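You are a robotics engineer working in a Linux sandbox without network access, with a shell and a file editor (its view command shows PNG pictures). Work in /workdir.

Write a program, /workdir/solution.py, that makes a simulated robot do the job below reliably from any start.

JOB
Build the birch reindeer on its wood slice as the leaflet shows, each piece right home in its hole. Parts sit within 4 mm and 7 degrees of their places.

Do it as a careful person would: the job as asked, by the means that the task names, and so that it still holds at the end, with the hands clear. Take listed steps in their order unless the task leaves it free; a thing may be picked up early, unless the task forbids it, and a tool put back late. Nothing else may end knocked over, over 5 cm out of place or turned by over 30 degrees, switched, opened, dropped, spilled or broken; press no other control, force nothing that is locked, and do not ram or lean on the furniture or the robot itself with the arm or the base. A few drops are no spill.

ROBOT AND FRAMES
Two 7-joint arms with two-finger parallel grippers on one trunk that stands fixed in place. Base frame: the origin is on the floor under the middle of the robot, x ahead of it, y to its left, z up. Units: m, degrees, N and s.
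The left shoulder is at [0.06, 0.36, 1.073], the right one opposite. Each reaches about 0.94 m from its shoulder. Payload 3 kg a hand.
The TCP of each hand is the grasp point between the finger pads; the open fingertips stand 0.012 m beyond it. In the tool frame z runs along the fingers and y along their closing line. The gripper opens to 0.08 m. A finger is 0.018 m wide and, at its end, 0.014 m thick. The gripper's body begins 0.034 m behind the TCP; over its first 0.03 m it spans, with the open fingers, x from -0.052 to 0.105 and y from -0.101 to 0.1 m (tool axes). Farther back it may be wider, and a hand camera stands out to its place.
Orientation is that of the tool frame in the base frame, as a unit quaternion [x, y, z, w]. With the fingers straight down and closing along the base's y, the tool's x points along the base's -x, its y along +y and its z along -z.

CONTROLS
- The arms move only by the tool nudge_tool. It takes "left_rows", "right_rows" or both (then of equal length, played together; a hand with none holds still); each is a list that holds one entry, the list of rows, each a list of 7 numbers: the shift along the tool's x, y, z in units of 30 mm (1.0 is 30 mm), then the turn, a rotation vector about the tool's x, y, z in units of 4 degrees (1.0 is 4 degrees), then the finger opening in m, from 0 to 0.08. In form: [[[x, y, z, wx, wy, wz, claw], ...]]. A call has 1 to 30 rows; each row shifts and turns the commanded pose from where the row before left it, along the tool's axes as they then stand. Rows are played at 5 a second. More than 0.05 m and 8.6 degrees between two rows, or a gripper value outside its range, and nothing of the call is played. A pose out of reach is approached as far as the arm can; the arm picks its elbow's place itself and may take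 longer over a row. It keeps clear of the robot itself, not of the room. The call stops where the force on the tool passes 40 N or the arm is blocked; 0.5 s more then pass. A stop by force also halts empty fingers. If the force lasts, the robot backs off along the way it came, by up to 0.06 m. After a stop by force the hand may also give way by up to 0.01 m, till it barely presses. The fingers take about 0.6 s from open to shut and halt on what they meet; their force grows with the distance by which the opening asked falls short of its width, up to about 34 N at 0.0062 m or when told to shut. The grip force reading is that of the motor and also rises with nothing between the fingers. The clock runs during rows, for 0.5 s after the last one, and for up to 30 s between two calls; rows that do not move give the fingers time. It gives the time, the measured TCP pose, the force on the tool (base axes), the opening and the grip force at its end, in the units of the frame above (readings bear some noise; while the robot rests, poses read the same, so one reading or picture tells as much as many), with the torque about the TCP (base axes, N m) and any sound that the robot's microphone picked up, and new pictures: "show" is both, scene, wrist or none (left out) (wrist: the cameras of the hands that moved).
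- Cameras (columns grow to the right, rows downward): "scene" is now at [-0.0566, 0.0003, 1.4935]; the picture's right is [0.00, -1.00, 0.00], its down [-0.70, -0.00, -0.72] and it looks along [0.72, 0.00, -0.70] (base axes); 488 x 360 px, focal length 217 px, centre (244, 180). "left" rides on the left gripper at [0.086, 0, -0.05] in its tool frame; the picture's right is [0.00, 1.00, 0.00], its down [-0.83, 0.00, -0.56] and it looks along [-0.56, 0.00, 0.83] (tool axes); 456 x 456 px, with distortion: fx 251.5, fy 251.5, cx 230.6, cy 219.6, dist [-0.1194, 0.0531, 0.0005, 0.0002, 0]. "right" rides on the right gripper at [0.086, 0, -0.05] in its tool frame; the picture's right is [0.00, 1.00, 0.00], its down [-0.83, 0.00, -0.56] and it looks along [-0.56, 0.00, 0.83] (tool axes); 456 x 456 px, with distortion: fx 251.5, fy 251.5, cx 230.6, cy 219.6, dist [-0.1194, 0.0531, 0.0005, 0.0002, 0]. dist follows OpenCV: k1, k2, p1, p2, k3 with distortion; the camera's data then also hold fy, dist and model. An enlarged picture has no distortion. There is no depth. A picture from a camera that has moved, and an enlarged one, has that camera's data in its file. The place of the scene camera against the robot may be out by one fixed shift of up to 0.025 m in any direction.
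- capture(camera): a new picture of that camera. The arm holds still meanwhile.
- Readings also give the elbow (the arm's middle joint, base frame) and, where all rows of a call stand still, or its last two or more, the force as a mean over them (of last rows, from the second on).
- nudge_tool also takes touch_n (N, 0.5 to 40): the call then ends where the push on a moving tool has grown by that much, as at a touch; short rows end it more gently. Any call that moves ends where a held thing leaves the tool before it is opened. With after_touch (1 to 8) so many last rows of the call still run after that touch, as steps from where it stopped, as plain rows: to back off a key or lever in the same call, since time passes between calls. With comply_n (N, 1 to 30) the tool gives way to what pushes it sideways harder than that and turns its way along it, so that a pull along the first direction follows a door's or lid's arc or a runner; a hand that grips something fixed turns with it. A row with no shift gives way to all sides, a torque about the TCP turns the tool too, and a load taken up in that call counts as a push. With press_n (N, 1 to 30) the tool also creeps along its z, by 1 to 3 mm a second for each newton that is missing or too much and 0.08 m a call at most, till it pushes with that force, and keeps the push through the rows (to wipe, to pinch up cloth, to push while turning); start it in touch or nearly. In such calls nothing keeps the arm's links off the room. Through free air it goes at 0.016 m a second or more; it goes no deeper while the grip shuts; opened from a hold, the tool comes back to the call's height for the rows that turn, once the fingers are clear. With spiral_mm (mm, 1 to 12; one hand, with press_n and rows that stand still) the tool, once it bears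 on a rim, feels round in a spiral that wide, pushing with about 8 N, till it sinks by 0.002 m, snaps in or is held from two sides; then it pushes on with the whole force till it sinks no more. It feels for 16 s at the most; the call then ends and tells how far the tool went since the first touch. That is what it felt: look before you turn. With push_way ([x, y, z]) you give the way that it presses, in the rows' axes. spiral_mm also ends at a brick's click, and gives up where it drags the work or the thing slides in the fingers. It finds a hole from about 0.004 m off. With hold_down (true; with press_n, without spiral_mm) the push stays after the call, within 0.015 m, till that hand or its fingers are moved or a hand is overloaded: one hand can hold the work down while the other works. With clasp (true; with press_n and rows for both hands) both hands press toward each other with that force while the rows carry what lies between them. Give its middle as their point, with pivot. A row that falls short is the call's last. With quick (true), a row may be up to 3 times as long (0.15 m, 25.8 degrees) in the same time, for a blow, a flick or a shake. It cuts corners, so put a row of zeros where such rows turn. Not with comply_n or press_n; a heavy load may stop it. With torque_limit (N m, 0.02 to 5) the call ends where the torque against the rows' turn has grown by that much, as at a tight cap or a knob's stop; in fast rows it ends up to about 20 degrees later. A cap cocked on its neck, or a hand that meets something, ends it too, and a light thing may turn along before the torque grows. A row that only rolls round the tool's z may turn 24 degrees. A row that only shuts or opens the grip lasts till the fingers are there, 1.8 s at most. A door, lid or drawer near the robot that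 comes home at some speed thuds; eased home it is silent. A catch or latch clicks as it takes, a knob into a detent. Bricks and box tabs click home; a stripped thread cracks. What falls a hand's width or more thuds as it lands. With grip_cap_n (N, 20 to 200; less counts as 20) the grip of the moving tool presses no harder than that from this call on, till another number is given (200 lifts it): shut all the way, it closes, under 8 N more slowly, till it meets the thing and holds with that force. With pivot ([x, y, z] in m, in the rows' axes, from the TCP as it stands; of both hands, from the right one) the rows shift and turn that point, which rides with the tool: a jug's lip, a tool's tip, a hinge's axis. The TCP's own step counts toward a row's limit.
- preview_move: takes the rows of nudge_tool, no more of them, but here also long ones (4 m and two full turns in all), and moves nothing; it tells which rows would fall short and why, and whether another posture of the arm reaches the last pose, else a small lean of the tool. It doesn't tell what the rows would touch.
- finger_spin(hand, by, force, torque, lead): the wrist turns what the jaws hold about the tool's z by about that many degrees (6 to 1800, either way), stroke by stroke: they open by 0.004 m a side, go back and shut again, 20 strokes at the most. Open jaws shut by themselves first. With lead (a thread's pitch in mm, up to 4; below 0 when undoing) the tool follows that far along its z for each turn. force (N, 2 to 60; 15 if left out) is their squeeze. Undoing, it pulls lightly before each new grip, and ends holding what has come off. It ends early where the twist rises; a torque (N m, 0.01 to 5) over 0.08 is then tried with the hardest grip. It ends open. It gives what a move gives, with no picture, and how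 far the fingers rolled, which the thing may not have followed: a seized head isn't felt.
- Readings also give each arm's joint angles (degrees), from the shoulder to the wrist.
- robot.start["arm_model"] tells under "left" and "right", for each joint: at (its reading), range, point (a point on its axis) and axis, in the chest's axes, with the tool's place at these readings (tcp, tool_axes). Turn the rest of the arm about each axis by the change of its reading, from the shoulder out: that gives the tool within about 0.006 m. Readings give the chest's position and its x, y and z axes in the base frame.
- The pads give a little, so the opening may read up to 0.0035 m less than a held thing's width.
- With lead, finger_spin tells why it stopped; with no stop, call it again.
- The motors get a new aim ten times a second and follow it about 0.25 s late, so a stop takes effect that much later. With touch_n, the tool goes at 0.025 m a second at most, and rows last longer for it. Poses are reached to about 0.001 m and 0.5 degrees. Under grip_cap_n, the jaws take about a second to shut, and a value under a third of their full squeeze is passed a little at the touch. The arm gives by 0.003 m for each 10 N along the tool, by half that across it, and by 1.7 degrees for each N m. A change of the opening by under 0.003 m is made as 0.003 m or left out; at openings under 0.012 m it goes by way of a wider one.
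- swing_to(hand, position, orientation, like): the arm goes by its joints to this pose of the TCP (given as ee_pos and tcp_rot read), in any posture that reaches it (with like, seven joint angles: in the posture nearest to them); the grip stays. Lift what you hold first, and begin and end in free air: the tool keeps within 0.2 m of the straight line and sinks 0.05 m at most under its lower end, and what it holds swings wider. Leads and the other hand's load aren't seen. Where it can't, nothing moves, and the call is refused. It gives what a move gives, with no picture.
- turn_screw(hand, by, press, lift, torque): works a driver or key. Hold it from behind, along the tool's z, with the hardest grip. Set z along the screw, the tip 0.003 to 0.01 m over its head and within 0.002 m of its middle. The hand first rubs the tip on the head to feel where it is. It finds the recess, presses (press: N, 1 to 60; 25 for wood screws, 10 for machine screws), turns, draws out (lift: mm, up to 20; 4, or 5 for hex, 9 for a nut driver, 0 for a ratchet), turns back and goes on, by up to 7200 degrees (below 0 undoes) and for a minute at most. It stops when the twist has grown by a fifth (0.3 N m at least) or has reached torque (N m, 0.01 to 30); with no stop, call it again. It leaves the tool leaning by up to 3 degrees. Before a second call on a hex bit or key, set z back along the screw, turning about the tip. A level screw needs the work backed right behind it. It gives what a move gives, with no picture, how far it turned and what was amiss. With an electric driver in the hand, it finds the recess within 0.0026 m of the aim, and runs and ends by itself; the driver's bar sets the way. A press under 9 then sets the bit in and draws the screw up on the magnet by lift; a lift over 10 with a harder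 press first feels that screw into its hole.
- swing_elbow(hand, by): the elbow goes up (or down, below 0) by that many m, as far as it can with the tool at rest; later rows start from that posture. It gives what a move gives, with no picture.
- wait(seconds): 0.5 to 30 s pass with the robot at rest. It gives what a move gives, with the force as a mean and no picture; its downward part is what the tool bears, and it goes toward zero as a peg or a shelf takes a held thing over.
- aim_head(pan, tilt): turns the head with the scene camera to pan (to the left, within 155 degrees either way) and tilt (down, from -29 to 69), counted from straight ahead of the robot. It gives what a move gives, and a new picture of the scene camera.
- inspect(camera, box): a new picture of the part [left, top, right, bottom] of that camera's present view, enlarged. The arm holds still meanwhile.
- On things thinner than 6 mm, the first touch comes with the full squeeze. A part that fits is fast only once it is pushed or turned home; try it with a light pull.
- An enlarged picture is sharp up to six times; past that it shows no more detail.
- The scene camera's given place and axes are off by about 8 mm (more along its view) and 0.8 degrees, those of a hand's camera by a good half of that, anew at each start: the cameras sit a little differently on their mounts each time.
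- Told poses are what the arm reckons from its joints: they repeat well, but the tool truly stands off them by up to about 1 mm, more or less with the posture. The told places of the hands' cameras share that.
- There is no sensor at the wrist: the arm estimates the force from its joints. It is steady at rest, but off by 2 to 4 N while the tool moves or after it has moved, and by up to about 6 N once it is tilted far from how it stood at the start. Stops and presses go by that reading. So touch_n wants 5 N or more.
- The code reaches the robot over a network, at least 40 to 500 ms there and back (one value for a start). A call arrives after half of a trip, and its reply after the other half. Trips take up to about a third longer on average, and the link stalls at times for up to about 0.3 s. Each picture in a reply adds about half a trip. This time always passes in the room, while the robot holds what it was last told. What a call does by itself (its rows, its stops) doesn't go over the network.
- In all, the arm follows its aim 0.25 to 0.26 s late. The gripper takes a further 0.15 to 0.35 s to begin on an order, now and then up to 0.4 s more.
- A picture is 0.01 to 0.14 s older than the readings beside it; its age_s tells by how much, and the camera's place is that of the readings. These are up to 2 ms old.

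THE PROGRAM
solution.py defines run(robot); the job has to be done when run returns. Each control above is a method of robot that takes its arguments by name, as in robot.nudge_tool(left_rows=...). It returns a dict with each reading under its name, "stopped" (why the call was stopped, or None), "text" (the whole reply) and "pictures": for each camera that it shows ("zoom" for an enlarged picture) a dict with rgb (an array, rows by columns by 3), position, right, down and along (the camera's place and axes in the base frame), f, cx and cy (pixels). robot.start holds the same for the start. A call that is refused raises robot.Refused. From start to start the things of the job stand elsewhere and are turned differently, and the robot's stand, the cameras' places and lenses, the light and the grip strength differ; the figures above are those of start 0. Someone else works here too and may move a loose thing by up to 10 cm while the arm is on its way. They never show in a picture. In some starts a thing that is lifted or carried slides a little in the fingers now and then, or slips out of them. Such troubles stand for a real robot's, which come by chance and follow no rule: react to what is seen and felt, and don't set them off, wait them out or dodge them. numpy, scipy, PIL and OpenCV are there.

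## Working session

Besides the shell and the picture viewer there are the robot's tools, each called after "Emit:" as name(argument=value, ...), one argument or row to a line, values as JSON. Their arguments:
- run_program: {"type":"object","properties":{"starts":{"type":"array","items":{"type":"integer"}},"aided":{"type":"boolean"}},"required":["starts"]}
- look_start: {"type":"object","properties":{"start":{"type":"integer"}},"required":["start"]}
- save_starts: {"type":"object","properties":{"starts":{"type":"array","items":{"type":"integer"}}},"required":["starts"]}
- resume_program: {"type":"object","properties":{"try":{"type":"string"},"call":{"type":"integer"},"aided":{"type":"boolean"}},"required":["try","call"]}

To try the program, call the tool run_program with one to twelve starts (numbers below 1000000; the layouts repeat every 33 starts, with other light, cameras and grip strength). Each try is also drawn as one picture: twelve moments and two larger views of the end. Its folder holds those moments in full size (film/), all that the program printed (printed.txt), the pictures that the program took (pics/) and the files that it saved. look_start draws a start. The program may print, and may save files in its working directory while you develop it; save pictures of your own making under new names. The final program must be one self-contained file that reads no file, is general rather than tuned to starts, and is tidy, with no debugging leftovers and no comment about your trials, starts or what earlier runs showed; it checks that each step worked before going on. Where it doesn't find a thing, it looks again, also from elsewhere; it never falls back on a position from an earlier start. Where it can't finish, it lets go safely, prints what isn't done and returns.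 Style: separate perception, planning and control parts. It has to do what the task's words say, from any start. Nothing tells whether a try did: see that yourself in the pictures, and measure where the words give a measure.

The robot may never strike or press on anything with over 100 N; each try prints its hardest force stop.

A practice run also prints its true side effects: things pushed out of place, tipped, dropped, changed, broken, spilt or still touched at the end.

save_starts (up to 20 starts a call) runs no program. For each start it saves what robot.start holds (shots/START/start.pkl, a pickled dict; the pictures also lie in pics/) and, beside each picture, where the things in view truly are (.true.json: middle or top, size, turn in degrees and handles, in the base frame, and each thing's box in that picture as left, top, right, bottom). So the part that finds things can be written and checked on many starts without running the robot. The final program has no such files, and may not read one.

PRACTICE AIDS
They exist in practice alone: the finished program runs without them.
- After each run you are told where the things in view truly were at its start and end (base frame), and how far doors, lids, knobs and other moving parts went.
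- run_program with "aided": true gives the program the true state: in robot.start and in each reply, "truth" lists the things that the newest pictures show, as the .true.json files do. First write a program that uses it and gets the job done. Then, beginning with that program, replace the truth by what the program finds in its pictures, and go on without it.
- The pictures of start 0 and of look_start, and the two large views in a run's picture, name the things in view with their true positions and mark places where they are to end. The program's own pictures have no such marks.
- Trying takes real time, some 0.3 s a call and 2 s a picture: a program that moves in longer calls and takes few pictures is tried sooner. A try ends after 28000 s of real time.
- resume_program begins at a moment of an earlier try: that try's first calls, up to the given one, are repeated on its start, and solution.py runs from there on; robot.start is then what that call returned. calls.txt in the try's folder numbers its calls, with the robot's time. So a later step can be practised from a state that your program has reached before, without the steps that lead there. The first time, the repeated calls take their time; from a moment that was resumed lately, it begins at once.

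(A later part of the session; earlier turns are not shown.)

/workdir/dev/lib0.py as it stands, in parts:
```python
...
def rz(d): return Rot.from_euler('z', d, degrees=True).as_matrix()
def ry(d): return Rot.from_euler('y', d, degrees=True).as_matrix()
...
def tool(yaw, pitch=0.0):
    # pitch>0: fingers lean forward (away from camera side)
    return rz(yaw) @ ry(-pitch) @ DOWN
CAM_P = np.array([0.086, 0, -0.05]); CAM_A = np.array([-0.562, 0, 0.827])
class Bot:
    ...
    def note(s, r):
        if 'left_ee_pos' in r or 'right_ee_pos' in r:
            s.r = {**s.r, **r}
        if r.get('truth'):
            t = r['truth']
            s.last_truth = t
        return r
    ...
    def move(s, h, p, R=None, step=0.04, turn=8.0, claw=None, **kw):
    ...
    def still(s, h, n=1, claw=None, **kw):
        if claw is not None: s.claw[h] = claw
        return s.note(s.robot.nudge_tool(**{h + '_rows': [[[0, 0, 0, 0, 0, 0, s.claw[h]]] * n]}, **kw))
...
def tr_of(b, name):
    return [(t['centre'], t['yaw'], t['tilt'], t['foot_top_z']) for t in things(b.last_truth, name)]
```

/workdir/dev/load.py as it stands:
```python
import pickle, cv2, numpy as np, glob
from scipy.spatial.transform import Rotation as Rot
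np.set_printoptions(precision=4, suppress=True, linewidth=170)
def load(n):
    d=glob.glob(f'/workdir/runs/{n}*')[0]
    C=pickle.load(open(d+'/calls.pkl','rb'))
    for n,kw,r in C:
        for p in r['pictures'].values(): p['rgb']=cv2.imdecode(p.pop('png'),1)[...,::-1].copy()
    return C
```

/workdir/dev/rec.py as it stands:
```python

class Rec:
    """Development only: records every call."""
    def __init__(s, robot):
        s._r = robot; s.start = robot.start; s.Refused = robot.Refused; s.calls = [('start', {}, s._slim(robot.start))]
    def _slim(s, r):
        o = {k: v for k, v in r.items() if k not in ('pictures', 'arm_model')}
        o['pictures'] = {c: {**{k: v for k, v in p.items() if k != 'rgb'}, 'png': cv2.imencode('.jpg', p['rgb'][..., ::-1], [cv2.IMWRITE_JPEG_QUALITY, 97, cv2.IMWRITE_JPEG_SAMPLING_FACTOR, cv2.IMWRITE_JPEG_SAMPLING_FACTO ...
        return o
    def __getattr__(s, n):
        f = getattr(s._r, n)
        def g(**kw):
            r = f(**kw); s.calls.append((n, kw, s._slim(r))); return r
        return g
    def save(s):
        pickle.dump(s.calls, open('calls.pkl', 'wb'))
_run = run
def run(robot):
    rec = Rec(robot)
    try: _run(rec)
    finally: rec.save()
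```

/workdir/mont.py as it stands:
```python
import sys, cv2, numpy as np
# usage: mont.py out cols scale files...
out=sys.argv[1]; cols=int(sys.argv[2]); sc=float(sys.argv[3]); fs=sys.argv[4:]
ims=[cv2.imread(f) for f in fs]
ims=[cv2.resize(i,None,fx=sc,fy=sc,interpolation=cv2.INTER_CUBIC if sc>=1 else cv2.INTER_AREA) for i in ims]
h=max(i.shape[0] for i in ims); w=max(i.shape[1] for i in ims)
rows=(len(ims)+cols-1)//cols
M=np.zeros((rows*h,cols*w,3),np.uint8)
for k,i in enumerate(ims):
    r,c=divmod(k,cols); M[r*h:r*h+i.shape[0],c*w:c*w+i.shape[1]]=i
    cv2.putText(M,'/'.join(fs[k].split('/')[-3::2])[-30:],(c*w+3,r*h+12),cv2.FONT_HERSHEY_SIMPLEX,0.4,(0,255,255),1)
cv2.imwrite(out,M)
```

View /workdir/pics/m3.png

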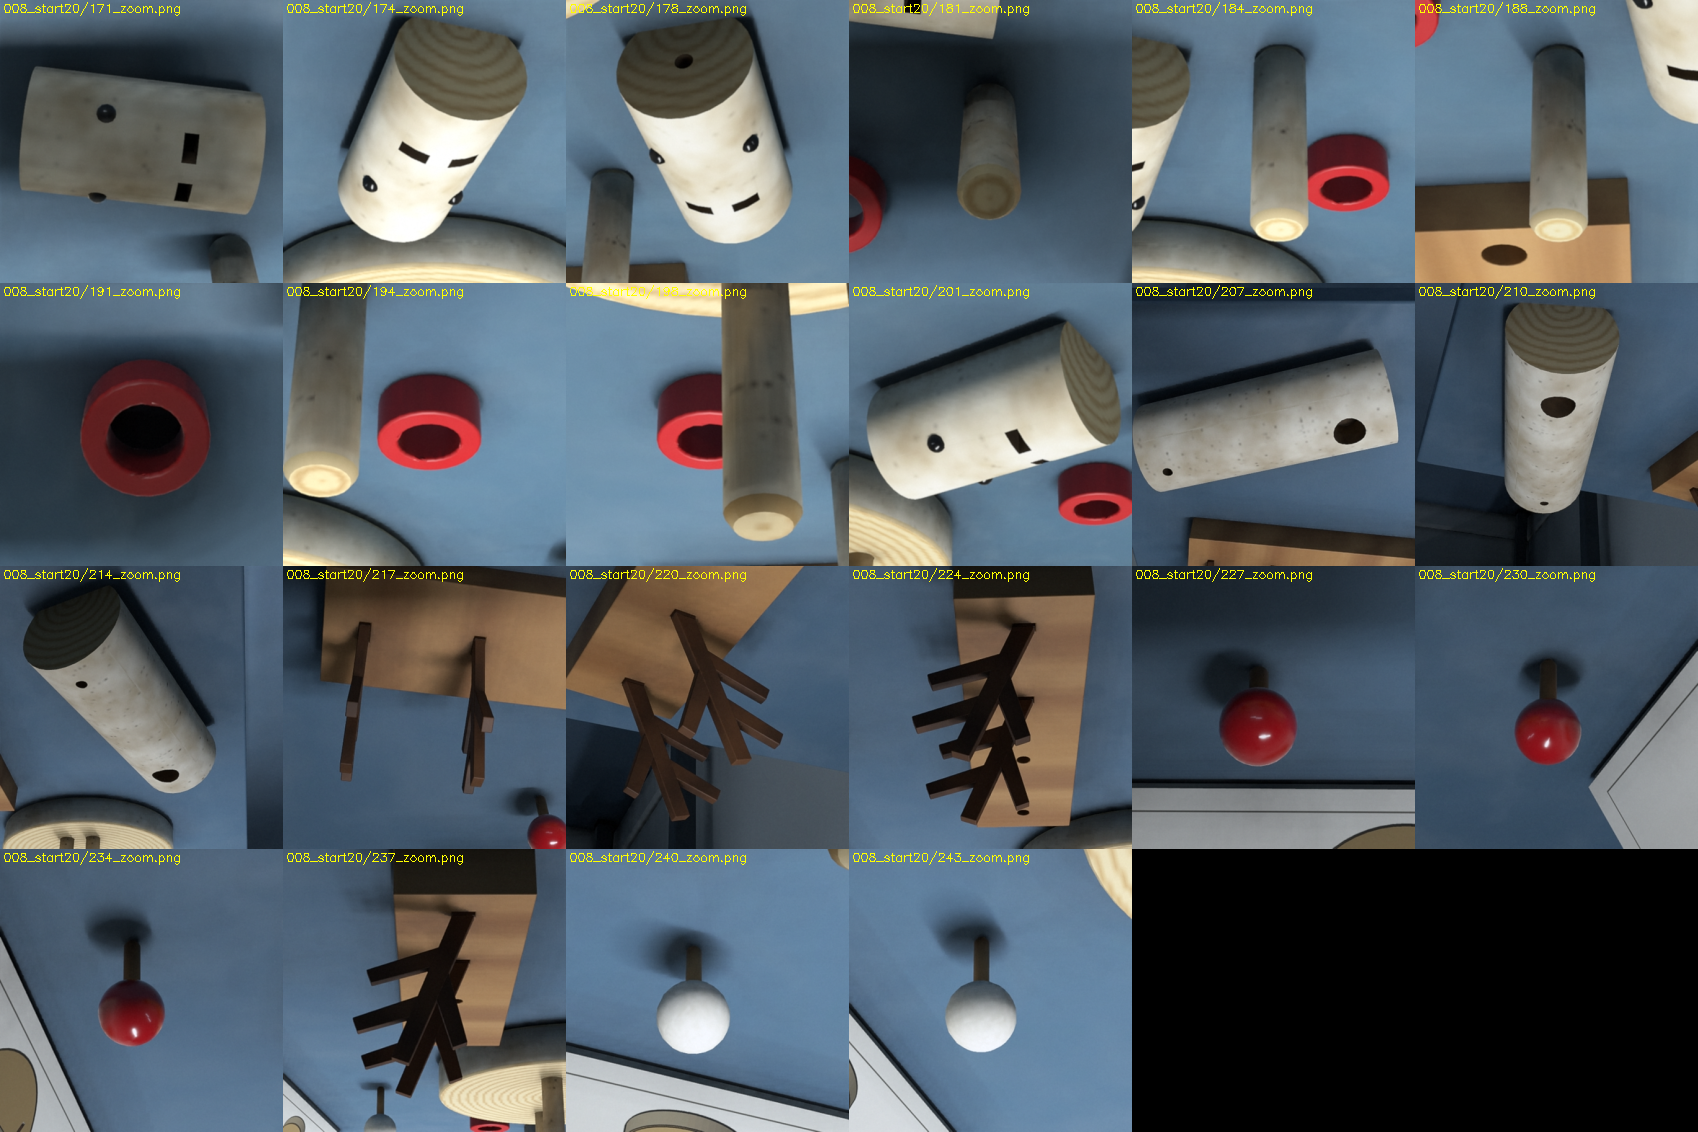

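```bash
mkdir -p /workdir/src; cd /workdir; cat > src/00_head.py <<'EOF'
"""Builds the birch reindeer on its wood slice, in the leaflet's order.

Parts: geometry, part models, perception, planning, control, and the job itself.
Lengths are in m, angles in degrees, poses are 4x4 matrices in the robot's base frame.
"""
import itertools
from dataclasses import dataclass, field

import cv2
import numpy as np
from scipy import ndimage
from scipy.optimize import least_squares
from scipy.spatial.transform import Rotation

MM = 0.001
HANDS = ("left", "right")
X, Y, Z = np.eye(3)


class Trouble(Exception):
    """A step did not work out; the message says what was seen or felt."""
EOF
cat > src/10_geometry.py <<'EOF'


# ======================================================================================
# Geometry
# ======================================================================================

def unit(v):
    v = np.asarray(v, float)
    return v / np.maximum(np.linalg.norm(v, axis=-1, keepdims=True), 1e-12)


def frame(rotation=None, position=(0, 0, 0)):
    pose = np.eye(4)
    if rotation is not None:
        pose[:3, :3] = rotation
    pose[:3, 3] = position
    return pose


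def shift(x=0.0, y=0.0, z=0.0):
    return frame(None, (x, y, z))


def turn(axis, degrees):
    return frame(Rotation.from_rotvec(unit(axis) * np.radians(degrees)).as_matrix())


def inverse(pose):
    return frame(pose[:3, :3].T, -pose[:3, :3].T @ pose[:3, 3])


def apply(pose, points):
    return np.asarray(points) @ pose[:3, :3].T + pose[:3, 3]


def moved(pose, offset):
    """The pose shifted by an offset in base axes."""
    return shift(*offset) @ pose


def twisted(pose, step):
    """The pose after a small shift and rotation vector (radians), both in its own axes."""
    return pose @ frame(Rotation.from_rotvec(step[3:]).as_matrix(), step[:3])


def difference(a, b):
    """The step for which twisted(a, step) is b."""
    rel = inverse(a) @ b
    return np.r_[rel[:3, 3], Rotation.from_matrix(rel[:3, :3]).as_rotvec()]


def gap(a, b):
    """Distance and angle between two poses."""
    step = difference(a, b)
    return np.linalg.norm(step[:3]), np.degrees(np.linalg.norm(step[3:]))


def angle_between(u, v):
    return np.degrees(np.arccos(np.clip(unit(u) @ unit(v), -1, 1)))


def heading(direction):
    return np.degrees(np.arctan2(direction[1], direction[0]))


def wrap(degrees):
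    return (degrees + 180) % 360 - 180


def swing(u, v):
    """The smallest rotation that takes direction u to direction v."""
    axis = np.cross(u, v)
    return turn(axis, angle_between(u, v)) if np.linalg.norm(axis) > 1e-9 else np.eye(4)


@dataclass
class Solid:
    """A box, optionally cut round: about one axis (a cylinder) or about its origin (a ball)."""
    low: np.ndarray
    high: np.ndarray
    pose: np.ndarray = field(default_factory=lambda: np.eye(4))
    round_axes: np.ndarray = None
    radius: float = 0.0

    def at(self, pose):
        return Solid(self.low, self.high, pose @ self.pose, self.round_axes, self.radius)

    def local(self, points):
        return (points - self.pose[:3, 3]) @ self.pose[:3, :3]

    def distance(self, points):
        """Signed distance of points from the surface, never overrated."""
        p = self.local(points)
        out = np.maximum(self.low - p, p - self.high)
        if self.round_axes is not None:
            radial = np.linalg.norm(p * self.round_axes, axis=-1, keepdims=True) - self.radius
            flat = np.where(self.round_axes > 0, out, -1.0).max(-1, keepdims=True)
            along = np.where(self.round_axes > 0, -1.0, out).max(-1, keepdims=True)
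            out = np.concatenate([np.maximum(radial, flat), along], -1)
        return np.linalg.norm(np.maximum(out, 0), axis=-1) + np.minimum(out.max(-1), 0)

    def span(self, origin, directions):
        """How far along rays from one origin they enter and leave; enter > leave for a miss."""
        o, d = self.local(origin), directions @ self.pose[:3, :3]
        d = np.where(np.abs(d) < 1e-9, 1e-9, d)
        a, b = (self.low - o) / d, (self.high - o) / d
        enter, leave = np.minimum(a, b).max(-1), np.maximum(a, b).min(-1)
        if self.round_axes is not None:
            o, d = o * self.round_axes, d * self.round_axes
            square = (d * d).sum(-1)
            middle = -(d @ o) / square
            half = middle ** 2 - (o @ o - self.radius ** 2) / square
            root = np.sqrt(np.maximum(half, 0))
            enter = np.where(half > 0, np.maximum(enter, middle - root), np.inf)
            leave = np.minimum(leave, middle + root)
        return enter, leave

    def surface(self, spacing):
        """Points spread over the surface."""
        counts = np.ceil((self.high - self.low) / spacing).astype(int) + 1
        ticks = [np.linspace(a, b, n) for a, b, n in zip(self.low, self.high, counts)]
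        p = np.stack(np.meshgrid(*ticks, indexing="ij"), -1).reshape(-1, 3)
        p = p[(np.isclose(p, self.low) | np.isclose(p, self.high)).any(1)]
        if self.round_axes is not None:
            radial = np.linalg.norm(p * self.round_axes, axis=1, keepdims=True)
            p = p * np.where(self.round_axes > 0, np.minimum(1, self.radius / (radial + 1e-9)), 1)
        return apply(self.pose, p)


def box(low, high):
    return Solid(np.array(low) * MM, np.array(high) * MM)


def rod(radius, bottom, top):
    """An upright cylinder; sizes in mm, as for box, log and ball."""
    return Solid(np.array([-radius, -radius, bottom]) * MM, np.array([radius, radius, top]) * MM,
                 round_axes=X + Y, radius=radius * MM)


def log(radius, length, flat):
    """A cylinder along x, cut flat so far under its axis."""
    return Solid(np.array([-length / 2, -radius, -flat]) * MM, np.array([length / 2, radius, radius]) * MM,
                 round_axes=Y + Z, radius=radius * MM)


def ball(radius):
    return Solid(-np.ones(3) * radius * MM, np.ones(3) * radius * MM, round_axes=np.ones(3), radius=radius * MM)


def hidden(eye, points, solids, slack=0.6 * MM):
    """Which points one of the solids hides from the eye."""
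    reach = np.linalg.norm(points - eye, axis=-1)
    directions = (points - eye) / reach[..., None]
    covered = np.zeros(reach.shape, bool)
    for solid in solids:
        enter, leave = solid.span(eye, directions)
        covered |= np.minimum(leave, reach) - np.maximum(enter, 0) > slack
    return covered
EOF
cat > dev/meas_antler.py <<'EOF'
import sys; sys.path.insert(0,'dev')
from load import *
exec(open('src/00_head.py').read()+open('src/10_geometry.py').read())
a=np.radians(34.2); M=frame(np.array([[0,1,0],[-np.cos(a),0,-np.sin(a)],[-np.sin(a),0,np.cos(a)]]).T,[0.086,0,-0.05])
MOUNT={'left':twisted(M,np.r_[np.array([0.9941,-3.2817,-0.2345])*MM,np.radians([-0.6112,-0.3468,0.0514])]),
       'right':twisted(M,np.r_[np.array([3.5466,-0.6651,7.4974])*MM,np.radians([0.0439,0.0642,0.19])])}
def views(run):
    V=[]
    for n,kw,r in load(run):
        if 'left_ee_pos' in r: last=r
        if n=='inspect' and kw['camera']!='scene':
            h=kw['camera']; T=frame(Rot.from_quat(last[h+'_tcp_rot']).as_matrix(),last[h+'_ee_pos'])
            V.append((r['pictures']['zoom'],T,h))
    return V
def rectify(v,origin,u,w,size,res):
    p,T,h=v; C=T@MOUNT[h]
    a,b=np.meshgrid(np.arange(size[0],size[1],res),np.arange(size[3],size[2],-res))
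    Q=apply(inverse(C),origin+a[...,None]*u*MM+b[...,None]*w*MM)
    return cv2.remap(p['rgb'],(Q[...,0]/Q[...,2]*p['f']+p['cx']-0.5).astype('f4'),(Q[...,1]/Q[...,2]*p['f']+p['cy']-0.5).astype('f4'),cv2.INTER_CUBIC)
if __name__=='__main__':
    V=views('008'); print(len(V))
    u=turn(Z,-8)[:3,0]; out=[]
    for k,c in [(14,(0.742,-0.195)),(15,(0.736,-0.239)),(19,(0.736,-0.239))]:
        cam=(V[k][1]@MOUNT['right'])[:3,3]; n=np.cross(Z,u); n=n*np.sign(n@(cam-np.r_[c,0]))
        im=rectify(V[k],np.r_[c,0.74]+n*0.002,u,Z,(-30,30,10,85),1/8)
        im=(255*(im/255.)**0.55).astype('u1')
        for x in range(-30,30,10): cv2.line(im,((x+30)*8,0),((x+30)*8,600),(0,255,0),1)
        for z in range(20,85,10): cv2.line(im,(0,(85-z)*8),(480,(85-z)*8),(0,255,0),1)
        out.append(im)
    cv2.imwrite('pics/m4.png',np.hstack(out)[...,::-1])
EOF
python3 dev/meas_antler.py
```

```text
22
```

View /workdir/pics/m4.png

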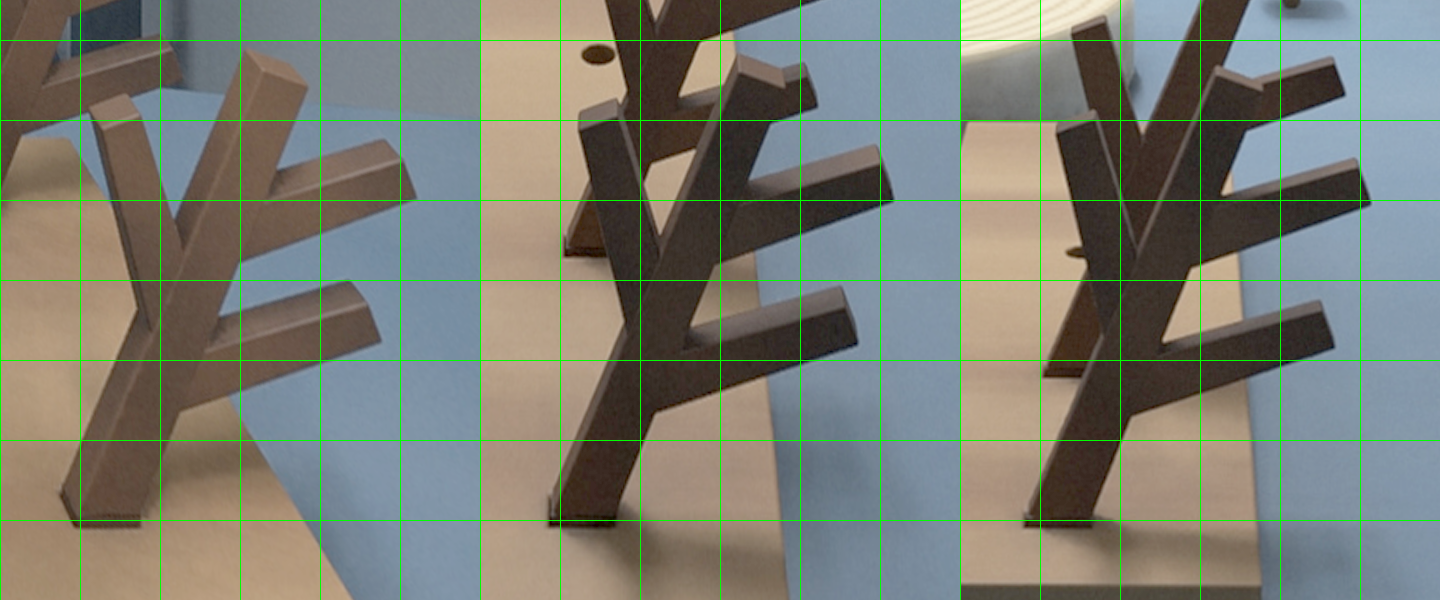

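```bash
cd /workdir; cat > dev/shapes_dev.py <<'EOF'
def circle(centre, radius, axis=Z, count=36, dark=False):
    """Samples of a circular edge (mm): rows of point, tangent, and direction to its dark side."""
    u = unit(np.cross(axis, Y if abs(axis[1]) < 0.9 else X))
    v = np.cross(axis, u)
    t = np.linspace(0, 2 * np.pi, count, endpoint=False)[:, None]
    out = np.cos(t) * u + np.sin(t) * v
    return np.stack([(np.array(centre) + radius * out) * MM, np.cross(axis, out), -out * dark], 1)


def segment(a, b, count, dark=(0, 0, 0)):
    """Samples of a straight edge (mm), clear of its corners."""
    a, b = np.array(a, float), np.array(b, float)
    points = a + (np.arange(count)[:, None] + 0.7) / (count + 0.4) * (b - a)
    return np.stack([points * MM, np.tile(unit(b - a), (count, 1)), np.tile(dark, (count, 1))], 1)


def draped(edge, radius):
    """An edge drawn in plan, laid onto the top of a log of this radius."""
    edge = edge.copy()
    y = edge[:, 0, 1]
    z = np.sqrt((radius * MM) ** 2 - y ** 2)
    edge[:, 0, 2] = z
    edge[:, 1:, 2] = -edge[:, 1:, 1] * (y / z)[:, None]
    return edge


def slot(x, y, length, width):
    corners = [np.array([x + i * width / 2, y + j * length / 2, 0]) for i, j in ((1, 1), (-1, 1), (-1, -1), (1, -1))]
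    return np.concatenate([segment(a, b, 5, unit((x, y, 0) - (a + b) / 2))
                           for a, b in zip(corners, corners[1:] + corners[:1])])


def log_ends(radius, length, flat):
    t = np.linspace(-1, 1, 36)[:, None] * (np.arccos(-flat / radius) - 0.05)
    out = np.sin(t) * Y + np.cos(t) * Z
    half = np.sqrt(radius ** 2 - flat ** 2)
    edges = []
    for x in (-length / 2, length / 2):
        edges.append(np.stack([(x * X + radius * out) * MM, np.cross(X, out), 0 * out], 1))
    return edges


def box_edges(solid, spacing=2.0):
    corners = np.array(list(itertools.product(*zip(solid.low, solid.high))))
    edges = []
    for a, b in itertools.combinations(corners, 2):
        if np.count_nonzero(a != b) == 1:
            count = int(np.linalg.norm(b - a) / MM / spacing) + 1
            edges.append(segment(apply(solid.pose, a) / MM, apply(solid.pose, b) / MM, count))
    return edges


def silhouette(solid, eye):
    """Samples of the line where the eye's rays graze a round solid."""
    e = solid.local(eye) / MM
    r = solid.radius / MM
    across = e * solid.round_axes
    distance = max(np.linalg.norm(across), r * 1.01)
    centre, spread = unit(across) * r * r / distance, r * np.sqrt(1 - (r / distance) ** 2)
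    if solid.round_axes.all():
        edge = circle(centre, spread, unit(e), 48)
    else:
        axis = 1 - solid.round_axes
        side = spread * np.cross(axis, unit(across))
        a, b = axis * solid.low / MM, axis * solid.high / MM
        count = int(np.clip(np.linalg.norm(b - a) / 1.5, 12, 30))
        edge = np.concatenate([segment(a + centre + s * side, b + centre + s * side, count) for s in (1, -1)])
    return placed_edge(solid.pose, edge)


def placed_edge(pose, edge):
    edge = edge @ pose[:3, :3].T
    edge[:, 0] += pose[:3, 3]
    return edge


@dataclass
class Shape:
    solids: list
    edges: list
    rounded: list = ()

    def outline(self, pose, eye):
        local_eye = apply(inverse(pose), eye)
        return np.concatenate(self.edges + [silhouette(s, local_eye) for s in self.rounded])


def peg(radius, length, chamfer):
    h = length / 2
    shank = rod(radius, chamfer - h, h - chamfer)
    edges = [circle((0, 0, s * z), r) for s in (1, -1) for z, r in ((h, radius - chamfer), (h - chamfer, radius))]
    return Shape([shank, rod(radius - chamfer, -h, h)], edges, [shank])


def bar(a, b, width, thickness=4.0):
    """A flat bar in the x-z plane from a to b (mm)."""
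    along = np.array([b[0] - a[0], 0, b[1] - a[1]])
    solid = box((-width / 2, -thickness / 2, 0), (width / 2, thickness / 2, np.linalg.norm(along)))
    return solid.at(shift(a[0] * MM, 0, a[1] * MM) @ swing(Z, along))


def find_edges(img, uv, normal, signed, reach):
    """For each sample, the offset (pixels) along its normal to the likeliest edge, and its strength."""
    stride = max(1.0, reach / 14)
    steps = np.arange(-int(reach / stride) - 5, int(reach / stride) + 6) * stride
    along = normal[:, ::-1] * [1, -1]
    profile = 0
    for side in (-2.0, 0.0, 2.0):
        at = (uv[:, None] + steps[:, None] * normal[:, None] + side * along[:, None]).astype(np.float32)
        profile = profile + cv2.remap(img, at[..., 0], at[..., 1], cv2.INTER_LINEAR, borderMode=cv2.BORDER_REPLICATE) / 3
    slope = ndimage.gaussian_filter1d(profile, 1.2, axis=1, order=1)
    colour = ndimage.uniform_filter1d(profile, 9, axis=1) + 8
    relative = slope / colour
    light = relative.mean(-1)
    tint = np.linalg.norm(relative - light[..., None], axis=-1)
    strength = np.where(signed[:, None], np.maximum(light, 0), np.hypot(light, 2.5 * tint))
    peak = (strength >= ndimage.maximum_filter1d(strength, 3, axis=1)) & (np.abs(steps) <= reach)
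    merit = np.sqrt(np.minimum(strength, 0.25)) * np.exp(-0.5 * (steps / (0.8 * reach)) ** 2) * peak
    best = np.clip(merit.argmax(1), 3, len(steps) - 4)
    rows = np.arange(len(uv))
    near = best[:, None] + np.arange(-3, 4)
    step_colour = unit(slope[rows, best])
    rise = (slope[rows[:, None], near] * step_colour[:, None]).sum(-1)
    rise = np.maximum(rise - 0.55 * rise.max(1, keepdims=True), 0) + 1e-9
    return (rise * steps[near]).sum(1) / rise.sum(1), strength[rows, best] * (merit.max(1) > 0)
EOF
cat > dev/meas.py <<'EOF'
import sys; sys.path.insert(0,'dev')
from meas_antler import *
exec(open('dev/shapes_dev.py').read())
def proj(v,P):
    p,T,h=v; Q=apply(inverse(T@MOUNT[h]),P); return Q[:,:2]/Q[:,2:]*p['f']+[p['cx']-0.5,p['cy']-0.5],Q[:,2]
def fit(make,dims,pose,V,sig,out=None,extra=[],fixed=()):
    names=[n for n in dims if n not in fixed]; x=np.r_[np.zeros(6),[dims[n] for n in names]]; x0=x.copy(); sig=np.array(sig)
    def model(x): return make({**dims,**dict(zip(names,x[6:]))}),twisted(pose,x[:6]*sig)
    imgs=[cv2.GaussianBlur(v[0]['rgb'].astype('f4'),(0,0),0.7) for v in V]
    for reach in (2.5,2,1.5,1,0.7,0.5,0.5):
        sh,T=model(x); Ms=[]
        for v,img in zip(V,imgs):
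            eye=(v[1]@MOUNT[v[2]])[:3,3]; E=placed_edge(T,sh.outline(T,eye)); uv,d=proj(v,E[:,0])
            t=unit(proj(v,E[:,0]+1e-4*E[:,1])[0]-uv); n=t[:,::-1]*[1,-1]
            dk=proj(v,E[:,0]+1e-4*E[:,2])[0]-uv; n=n*np.where((n*dk).sum(1)>0,-1,1)[:,None]
            ok=~hidden(eye,E[:,0],[s.at(T) for s in sh.solids]+extra)&(uv>4).all(1)&(uv<451).all(1)&(E[:,0,2]>0.7425)
            for s in sh.solids: ok&=s.at(T).distance(E[:,0])>-0.0002
            o,st=find_edges(img,uv,n,np.abs(E[:,2]).sum(1)>0,max(3,reach*MM*v[0]['f']/d.mean()))
            ok&=st>0.025; Ms.append((ok,n,uv+o[:,None]*n,eye))
        def res(x):
            sh,T=model(x); r=[]
            for v,(ok,n,tg,eye) in zip(V,Ms):
                uv,d=proj(v,apply(T,sh.outline(T,eye)[:,0])); r.append((((uv-tg)*n).sum(1)*d/v[0]['f']/MM)[ok])
            return np.r_[np.concatenate(r),x[:6]*0.2,(x[6:]-x0[6:])*0.02]
        s=least_squares(res,x,loss='cauchy',f_scale=reach/5,diff_step=None,x_scale=1.0,max_nfev=15); x=s.x
    sh,T=model(x)
    print({n:round(float(a),2) for n,a in zip(names,x[6:])},'pos',T[:3,3],Rot.from_matrix(T[:3,:3]).as_euler('xyz',degrees=True).round(2),'med',np.median(abs(s.fun)).round(3),len(s.fun))
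    if out is not None:
        for v,(ok,n,tg,eye) in zip(V,Ms):
            im=(255*(v[0]['rgb']/255.)**0.7).astype('u1').copy(); uv,d=proj(v,apply(T,sh.outline(T,eye)[:,0]))
            for q in uv[ok]: cv2.circle(im,tuple(int(a*16) for a in q),16,(0,255,0),-1,cv2.LINE_AA,4)
            out.append(im)
    return T
def mk_head(d):
    L=log(d['r'],d['L'],14.5); e=log_ends(d['r'],d['L'],14.5)
    e+=[draped(slot(d['sx'],s*d['sy'],d['sl'],d['sw']),d['r']) for s in(1,-1)]
    e+=[circle((d['L']/2,0,d['nz']),d['nr'],X,24,True)]
    eyes=[ball(d['er']).at(shift(d['ex']*MM,s*d['ey']*MM,d['ez']*MM)) for s in (1,-1)]
    return Shape([L]+eyes,e,[L]+eyes)
def mk_body(d):
    L=log(d['r'],d['L'],17.5); e=log_ends(d['r'],d['L'],17.5)
    e+=[draped(circle((d['nx'],0,0),d['nr'],Z,36,True),d['r']),draped(circle((d['tx'],0,0),d['tr'],Z,20,True),d['r'])]
    return Shape([L],e,[L])
def mk_pin(d):
    b=ball(d['r']); p=rod(d['pr'],-24,0)
    return Shape([b,p],[],[b,p])
def mk_collar(d):
    o=rod(d['r'],-7,d['h']-7)
    return Shape([o],[circle((0,0,d['h']-7),d['r']),circle((0,0,d['h']-7),d['ri'],dark=True)],[o])
def mk_antler(d):
    S=[bar((d['b0'],0),(d['bx'],d['bz']),d['bw'],d['t']),bar((d['a0'],17),(d['ax'],d['az']),d['aw'],d['t']),bar((d['c0'],35),(d['cx'],d['cz']),d['cw'],d['t']),bar((d['i0'],26),(d['ix'],d['iz']),d['iw'],d['t'])]
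    return Shape(S,[e for s,n in zip(S,(58,26,26,24)) for e in box_edges_n(s,n)])
def box_edges_n(solid,n):
    corners = np.array(list(itertools.product(*zip(solid.low, solid.high)))); edges=[]
    for a, b in itertools.combinations(corners, 2):
        if np.count_nonzero(a != b) == 1: edges.append(segment(apply(solid.pose, a) / MM, apply(solid.pose, b) / MM, n//2 if a[2]!=b[2] else 3))
    return edges
if __name__=='__main__':
    V=views('008'); out=[]
    flat=[.003,.003,.001,.002,.002,.05]
    fit(mk_head,dict(r=19.5,L=72,sx=-14,sy=8,sl=9,sw=4.6,nz=0,nr=2.8,ex=12,ey=13.5,ez=13.5,er=2.8),shift(.655,.171,.7545)@turn(Z,263),[V[i] for i in(0,1,2,9)],flat,out)
    fit(mk_body,dict(r=25.5,L=135,nx=50,nr=8.3,tx=-55,tr=2.8),shift(.599,-.196,.7575)@turn(Z,105),V[10:13],flat,out)
    fit(lambda d:peg(d['r'],60,d['c']),dict(r=8,c=2),shift(.706,.203,.77),V[3:6],[.003,.003,.001,.01,.01,1e-5],out)
    fit(mk_collar,dict(r=15,h=14,ri=9),shift(.738,.154,.747),V[6:8],[.003,.003,1e-5,1e-5,1e-5,1e-5],out)
    fit(mk_pin,dict(r=10,pr=2.5),shift(.823,-.155,.7665),V[16:19],[.003,.003,.003,.01,.01,1e-5],out)
    fit(mk_pin,dict(r=11,pr=2.5),shift(.807,.073,.77),V[20:22],[.003,.003,.003,.01,.01,1e-5],out)
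    A=dict(b0=0,bx=22.1,bz=54.2,bw=7,t=4,a0=8,ax=33,az=24.3,aw=5.7,c0=15,cx=37.4,cz=42.1,cw=5.7,i0=8,ix=1.8,iz=49,iw=5)
    u=turn(Z,-8)
    fit(mk_antler,A,shift(.742,-.195,.7605)@u@shift(-.0168),[V[13],V[14]],[1e-5,.002,1e-5,.02,1e-5,.02],out,[box((-500,-500,0),(1500,500,761))])
    fit(mk_antler,A,shift(.736,-.239,.7605)@u@shift(-.0168),[V[13],V[15],V[19]],[1e-5,.002,1e-5,.02,1e-5,.02],out,[box((-500,-500,0),(1500,500,761))])
    sel=[out[i] for i in(0,2,4,8,11,13,18,20)]
    cv2.imwrite('pics/m4.png',np.vstack([np.hstack(sel[:4]),np.hstack(sel[4:])])[...,::-1])
EOF
python3 dev/meas.py
```

```text
{'r': 19.94, 'L': 71.88, 'sx': -14.0, 'sy': 7.47, 'sl': 8.21, 'sw': 4.32, 'nz': -0.2, 'nr': 2.61, 'ex': 12.02, 'ey': 13.42, 'ez': 13.44, 'er': 3.0} pos [0.6547 0.1706 0.7543] [ -0.04  -0.16 -97.38] med 0.071 756
{'r': 26.04, 'L': 135.4, 'nx': 44.07, 'nr': 7.96, 'tx': -54.07, 'tr': 2.49} pos [ 0.5992 -0.196   0.7568] [ -0.12  -0.03 104.91] med 0.045 512
{'r': 7.99, 'c': 1.94} pos [0.7062 0.2033 0.7699] [ 0.07 -0.08 -0.  ] med 0.081 359
{'r': 14.88, 'h': 13.82, 'ri': 8.95} pos [0.7382 0.1537 0.747 ] [-0.  0. -0.] med 0.059 188
{'r': 9.87, 'pr': 2.58} pos [ 0.8235 -0.1557  0.7664] [ 1.02 -0.04 -0.  ] med 0.084 178
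{'r': 10.92, 'pr': 2.46} pos [0.8078 0.0724 0.7694] [0.07 0.17 0.  ] med 0.077 130
{'b0': 0.05, 'bx': 22.55, 'bz': 54.45, 'bw': 6.6, 't': 3.83, 'a0': 11.53, 'ax': 33.71, 'az': 23.85, 'aw': 5.42, 'c0': 17.59, 'cx': 38.04, 'cz': 41.96, 'cw': 5.43, 'i0': 8.1, 'ix': 1.96, 'iz': 49.15, 'iw': 5.49} pos [ 0.7254 -0.1925  0.7605] [-0.02 -0.   -8.34] med 0.081 450
{'b0': -0.72, 'bx': 21.52, 'bz': 54.88, 'bw': 7.03, 't': 4.17, 'a0': 9.12, 'ax': 32.94, 'az': 23.76, 'aw': 5.38, 'c0': 16.23, 'cx': 37.36, 'cz': 41.78, 'cw': 5.61, 'i0': 7.5, 'ix': 1.53, 'iz': 49.1, 'iw': 5.8} pos [ 0.7193 -0.2374  0.7605] [-0.71 -0.01 -8.97] med 0.149 704<string>:21: RuntimeWarning: invalid value encountered in sqrt
```

```bash
cd /workdir; cat > dev/e5.py <<'EOF'
def T_(p, R=np.eye(3)):
    T = np.eye(4); T[:3, :3] = R; T[:3, 3] = p; return T
def run(robot):
    b = Bot(robot)
    def go(h, T, dz=0, **kw): return b.go(h, T[:3, 3] + [0, 0, dz], T[:3, :3], **kw)
    def shot(h, T, dist, yaw, pitch, size, off=0):
        R = tool(yaw, pitch); p = np.array(T) - R @ (CAM_P + dist * (ry(off) @ CAM_A))
        b.go(h, p, R); b.still(h, 4); aim(h, T, size)
    def aim(h, T, size):
        p, R = b.pose(h); q = R.T @ (np.array(T) - p) - CAM_P
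        z = q @ CAM_A; u = 230 + 251 * q[1] / z; v = 220 + 251 * (q @ [-0.827, 0, -0.562]) / z
        k = max(38, int(251 * size / z)); b.note(robot.inspect(camera=h, box=[int(max(0,u - k)), int(max(0,v - k)), int(min(456,u + k)), int(min(456,v + k))]))
    def pick(h, G, w, up=0.1):
        b.go(h, b.pose(h)[0] * [1, 1, 0] + [0, 0, 1.04], claw=w)
        go(h, G, 1.04 - G[2, 3]); go(h, G, 0.05); b.still(h, 3); go(h, G, 0.0, step=0.015); b.still(h, 3); go(h, G)
        b.still(h, 1, claw=0.0); b.show(h, 'shut', G[:3, 3]); b.move(h, b.cmd[h][0] + [0, 0, 0.03], step=0.01); go(h, G, 1.04 - G[2, 3])
    def mate(h, G, tip, name, w, look=None, depth=0.022, size=0.035, way=np.array([0, 0, -1.])):
        # G: tool pose at which the tip is at the mouth
        A = G.copy(); A[:3, 3] -= way * 0.04; go(h, A, max(0, 1.04 - A[2, 3])); go(h, A)
        A[:3, 3] += way * 0.035; go(h, A, step=0.015); b.still(h, 3); go(h, A); b.still(h, 4); b.show(h, 'above', G[:3, 3])
        aim(h, tip, size); print(tr_of(b, name))
        if look: shot(look[0], tip, *look[1:], size)
        b.move(h, b.cmd[h][0] + way * (depth + 0.005), step=0.003, touch_n=5); b.show(h, 'in', G[:3, 3])
        aim(h, tip, size); print(tr_of(b, name))
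        b.still(h, 1, claw=w); b.show(h, 'open', G[:3, 3])
        p, R = b.pose(h); b.go(h, p - R[:, 2] * 0.05, step=0.015)
        aim(h, tip, size * 1.5); print(tr_of(b, name))
        if look: aim(look[0], tip, size)
    def park(h): 
        b.go(h, b.pose(h)[0] * [1, 1, 0] + [0, 0, 1.08]); b.go(h, [0.55, 0.36 if h == 'left' else -0.36, 1.08], tool(0))
    S = T_([0.6824, 0.0236, 0.764], rz(-94))
    park('left')
    # body
    B0 = T_([0.5992, -0.196, 0.757], rz(104.9)); g = T_([0, 0, 0], tool(180))
    pick('right', B0 @ g, 0.08)
    mate('right', S @ T_([0, 0, 0.071 + 0.017]) @ g, [0.6824, 0.0236, 0.835], 'reindeer body', 0.075, ('left', 0.3, -60, 35), size=0.07)
    park('left')
    zb = tr_of(b, 'reindeer body')[0][3][1]; print('body top', zb)
    park('right')
    # neck
    B = S @ T_([0, 0, zb - 0.764])
    g = T_([0, 0, 0.016], tool(0))
    pick('left', T_([0.7062, 0.2033, 0.77]) @ g, 0.04)
    N = (B @ T_([0.044, 0, 0]))[:3, 3]
    mate('left', T_(N + [0, 0, 0.03]) @ g, N, 'thick birch neck', 0.035, ('right', 0.3, 70, 35), depth=0.024)
    zn = tr_of(b, 'thick birch neck')[0][3][1]
    park('right')
    g = T_([0, 0, 0], tool(-20, 15))
    pick('left', T_([0.8078, 0.0724, 0.7695]) @ g, 0.04)
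    N2 = (B @ T_([-0.054, 0, 0]))[:3, 3]
    mate('left', T_(N2 + [0, 0, 0.0295]) @ g, N2, 'white pompom tail', 0.035, ('right', 0.3, 50, 35), size=0.025)
    park('right')
    g = T_([0, 0, 0.007], tool(-20))
    pick('left', T_([0.7382, 0.1537, 0.747]) @ g, 0.045)
    N3 = np.r_[N[:2], zn]
    mate('left', T_(N3 + [0, 0, 0.007]) @ g, N3, 'red collar ring', 0.045, ('right', 0.3, 70, 35), depth=0.02)
    park('right')
    g = T_([0.0, 0, 0.0], tool(0))
    pick('left', T_([0.6547, 0.1706, 0.754], rz(-97.4)) @ g, 0.06)
    b.go('left', [0.65, 0.1, 1.1], tool(-60, 60)); shot('right', [0.65, 0.1, 1.1], 0.25, 120, 45, 0.045); park('right')
    b.go('left', [0.65, 0.1, 1.04], tool(-94))
    mate('left', T_(N3 + [0, 0, 0.014], rz(-94)) @ T_([0.014, 0, 0]) @ g, N3, 'reindeer head', 0.06, ('right', 0.3, 50, 35), size=0.05)
    park('left')
EOF
cat dev/lib0.py dev/e5.py dev/rec.py > solution.py; tail -2 runs/008_start20/calls.txt
```

```text
204 344.6 s nudge_tool
205 345.0 s inspect
```

Emit:
resume_program(
  try="008_start20",
  call=130,
  aided=true,
)

```text
start 20: the program ran to its end; ended at 472 s after 151 calls; force stops 6, the hardest at 64 N; side effects: none; picture: runs/009_start20/film.png
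truly, at the start (base frame, m): small birch slice middle [0.682, 0.023, 0.752], turned -94.0 degrees; thin birch leg middle [0.76, 0.395, 0.788], turned -106.0 degrees; thin birch leg middle [0.817, 0.378, 0.788], turned -106.0 degrees; thin birch leg middle [0.744, 0.342, 0.788], turned -106.0 degrees; thin birch leg middle [0.802, 0.325, 0.788], turned -106.0 degrees; reindeer body middle [0.599, -0.196, 0.761], turned -75.0 degrees; thick birch neck middle [0.706, 0.203, 0.77], turned -16.0 degrees; red collar ring middle [0.738, 0.154, 0.747], turned 172.0 degrees; reindeer head middle [0.655, 0.171, 0.757], turned 83.0 degrees; brown antler middle [0.736, -0.239, 0.781], turned -8.0 degrees; brown antler middle [0.742, -0.195, 0.781], turned -8.0 degrees; red nose middle [0.823, -0.155, 0.758], turned 19.0 degrees; white pompom tail middle [0.807, 0.073, 0.76], turned 9.0 degrees; boxwood pick middle [0.618, 0.46, 0.773], turned -90.0 degrees; antler block middle [0.729, -0.165, 0.75], turned -8.0 degrees; boxwood pick middle [0.696, 0.46, 0.773], turned -90.0 degrees
truly, at the end (base frame, m): small birch slice middle [0.677, 0.028, 0.752], turned -88.0 degrees; thin birch leg middle [0.684, -0.009, 0.792], turned -73.0 degrees; thin birch leg middle [0.687, 0.071, 0.792], turned -103.0 degrees; thin birch leg middle [0.568, -0.12, 0.746], turned -130.0 degrees; thin birch leg middle [0.664, 0.069, 0.792], turned -103.0 degrees; reindeer body middle [0.642, 0.026, 0.823], turned 118.0 degrees; thick birch neck middle [0.563, -0.07, 0.748], turned -87.0 degrees; red collar ring middle [0.793, -0.038, 0.747], turned 63.0 degrees; reindeer head middle [0.619, 0.057, 0.847], turned 42.0 degrees; brown antler middle [0.742, -0.195, 0.781], turned -8.0 degrees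; red nose middle [0.823, -0.155, 0.758], turned 19.0 degrees; white pompom tail middle [0.607, 0.074, 0.822], turned 50.0 degrees; antler block middle [0.729, -0.165, 0.75], turned -8.0 degrees; boxwood pick middle [0.618, 0.46, 0.773], turned -90.0 degrees; boxwood pick middle [0.696, 0.46, 0.773], turned -90.0 degrees; brass candle cup middle [0.597, 0.535, 0.756], turned -90.0 degrees
 force on the tool passed its limit at 53 N (the readings are from after the stop); the commanded pose is now the measured one
above t 388.3 p [ 10.4 -12.2  98.7] F [-0.1, -2.7, 5.7] w 0.0274 32.7 ['stops so far: 3, the hardest at 53 N']
[([0.689, -0.032, 0.867], -177.0, 13, [0.856, 0.878])]
STOP stopped in row 3 (left hand): the force on the tool changed by as much as was asked; the commanded pose now lies on the row's line, as far along as the tool got
in t 395.8 p [ 10.4 -12.8  98.6] F [0.0, -1.9, 3.3] w 0.0274 32.8 ['stops so far: 3, the hardest at 53 N', "stopped in row 3 (left hand): the force on the tool changed by as much as was asked; the commanded pose now lies on the row's line, as far along as the tool got"]
[([0.689, -0.033, 0.867], -177.0, 13, [0.856, 0.878])]
open t 398.3 p [ 10.5 -12.9  98.3] F [0.0, -1.4, 0.5] w 0.0454 0.1 ['stops so far: 3, the hardest at 53 N']
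[([0.793, -0.038, 0.747], 63.0, 0, [0.74, 0.754])]
shut t 420.9 p [0.5 0.9 0. ] F [-0.9, -1.4, 0.1] w 0.0382 33.6 ['stops so far: 3, the hardest at 53 N']
REACH ['right hand out of reach, approached as far as the arm can: row 16 (row 16: the arm is stretched; short by 0.005 m and 1.0 degrees)']
STOP stopped in row 6 (left hand): the force on the tool passed its limit at 48 N (the readings are from after the stop); the commanded pose is now the measured one
STOP stopped in row 4 (left hand): the force on the tool passed its limit at 54 N (the readings are from after the stop); the commanded pose is now the measured one
STOP stopped in row 3 (left hand): the force on the tool passed its limit at 64 N (the readings are from after the stop); the commanded pose is now the measured one
above t 454.0 p [  0.3 -20.9  91.1] F [-2.2, -3.0, 5.6] w 0.0389 33.3 ['stops so far: 6, the hardest at 64 N']
[([0.679, -0.056, 0.871], 86.0, 21, [0.841, 0.901])]
STOP stopped in row 3 (left hand): the force on the tool changed by as much as was asked; the commanded pose now lies on the row's line, as far along as the tool got
in t 461.1 p [  0.2 -21.6  91.4] F [-0.5, -2.6, 2.3] w 0.0389 33.3 ['stops so far: 6, the hardest at 64 N', "stopped in row 3 (left hand): the force on the tool changed by as much as was asked; the commanded pose now lies on the row's line, as far along as the tool got"]
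[([0.679, -0.057, 0.871], 86.0, 21, [0.841, 0.901])]
open t 463.6 p [  0.5 -21.7  91.5] F [-0.1, -2.5, -1.4] w 0.06 0.0 ['stops so far: 6, the hardest at 64 N']
[([0.668, -0.011, 0.881], 93.0, 23, [0.849, 0.913])]
```

```bash
cd /workdir; cut -c1-200 runs/009_start20/printed.txt | head -24; python3 mont.py pics/m3.png 4 0.8 $(ls runs/009_start20/pics/*zoom.png | tail -n 26 | head -8)
```

```text
shut t 225.0 p [0.1 0.1 0.7] F [0.6, 1.0, 1.2] w 0.0504 33.2 []
above t 242.6 p [ 0.1 -0.4  5. ] F [-1.8, 0.9, -0.8] w 0.0504 33.6 []
[([0.682, 0.024, 0.861], 86.0, 0, [0.839, 0.883])]
STOP stopped in row 8 (right hand): the force on the tool changed by as much as was asked; the commanded pose now lies on the row's line, as far along as the tool got
in t 251.4 p [ -0.2   0.  -11.3] F [-2.3, 1.4, 1.6] w 0.0504 32.7 ["stopped in row 8 (right hand): the force on the tool changed by as much as was asked; the commanded pose now lies on the row's line,
[([0.682, 0.024, 0.844], 86.0, 0, [0.823, 0.866])]
open t 253.4 p [ -0.2   0.  -11.3] F [-2.2, 1.4, 1.4] w 0.0756 0.0 []
[([0.682, 0.024, 0.844], 86.0, 0, [0.823, 0.866])]
body top 0.866
shut t 281.9 p [-1.  -0.3 -0.2] F [-0.7, -2.4, -1.6] w 0.0156 33.8 []
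above t 295.3 p [ 0.7 -0.5  5.1] F [0.5, -2.0, -0.8] w 0.0154 33.0 []
[([0.681, -0.02, 0.901], -15.0, 1, [0.871, 0.931])]
STOP stopped in row 5 (left hand): the force on the tool changed by as much as was asked; the commanded pose now lies on the row's line, as far along as the tool got
in t 303.3 p [ 1.4 -0.9 -2.8] F [-0.2, -2.7, -0.5] w 0.0154 32.8 ["stopped in row 5 (left hand): the force on the tool changed by as much as was asked; the commanded pose now lies on the row's line, a
[([0.682, -0.021, 0.893], -15.0, 1, [0.863, 0.924])]
open t 305.4 p [ 0.3 -1.  -2.5] F [0.0, -2.7, -1.1] w 0.0355 0.0 ['heard: thud']
[([0.563, -0.07, 0.748], -87.0, 90, [0.737, 0.759])]
shut t 327.5 p [-0.1  0.1  0.2] F [1.0, -3.9, 0.0] w 0.0204 33.2 []
above t 342.9 p [ 1.  -0.3  4.2] F [0.5, -2.9, -0.7] w 0.0204 33.1 []
[([0.686, 0.077, 0.89], 9.0, 1, [0.87, 0.911])]
STOP stopped in row 10 (left hand): the force on the tool changed by as much as was asked; the commanded pose now lies on the row's line, as far along as the tool got
in t 351.6 p [  1.8  -0.4 -15.6] F [0.7, -2.4, 1.9] w 0.0204 32.7 ["stopped in row 10 (left hand): the force on the tool changed by as much as was asked; the commanded pose now lies on the row's line,
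[([0.686, 0.077, 0.871], 9.0, 1, [0.85, 0.892])]
open t 353.6 p [  0.9  -0.6 -16.1] F [0.5, -3.2, 0.6] w 0.0355 0.0 []
```

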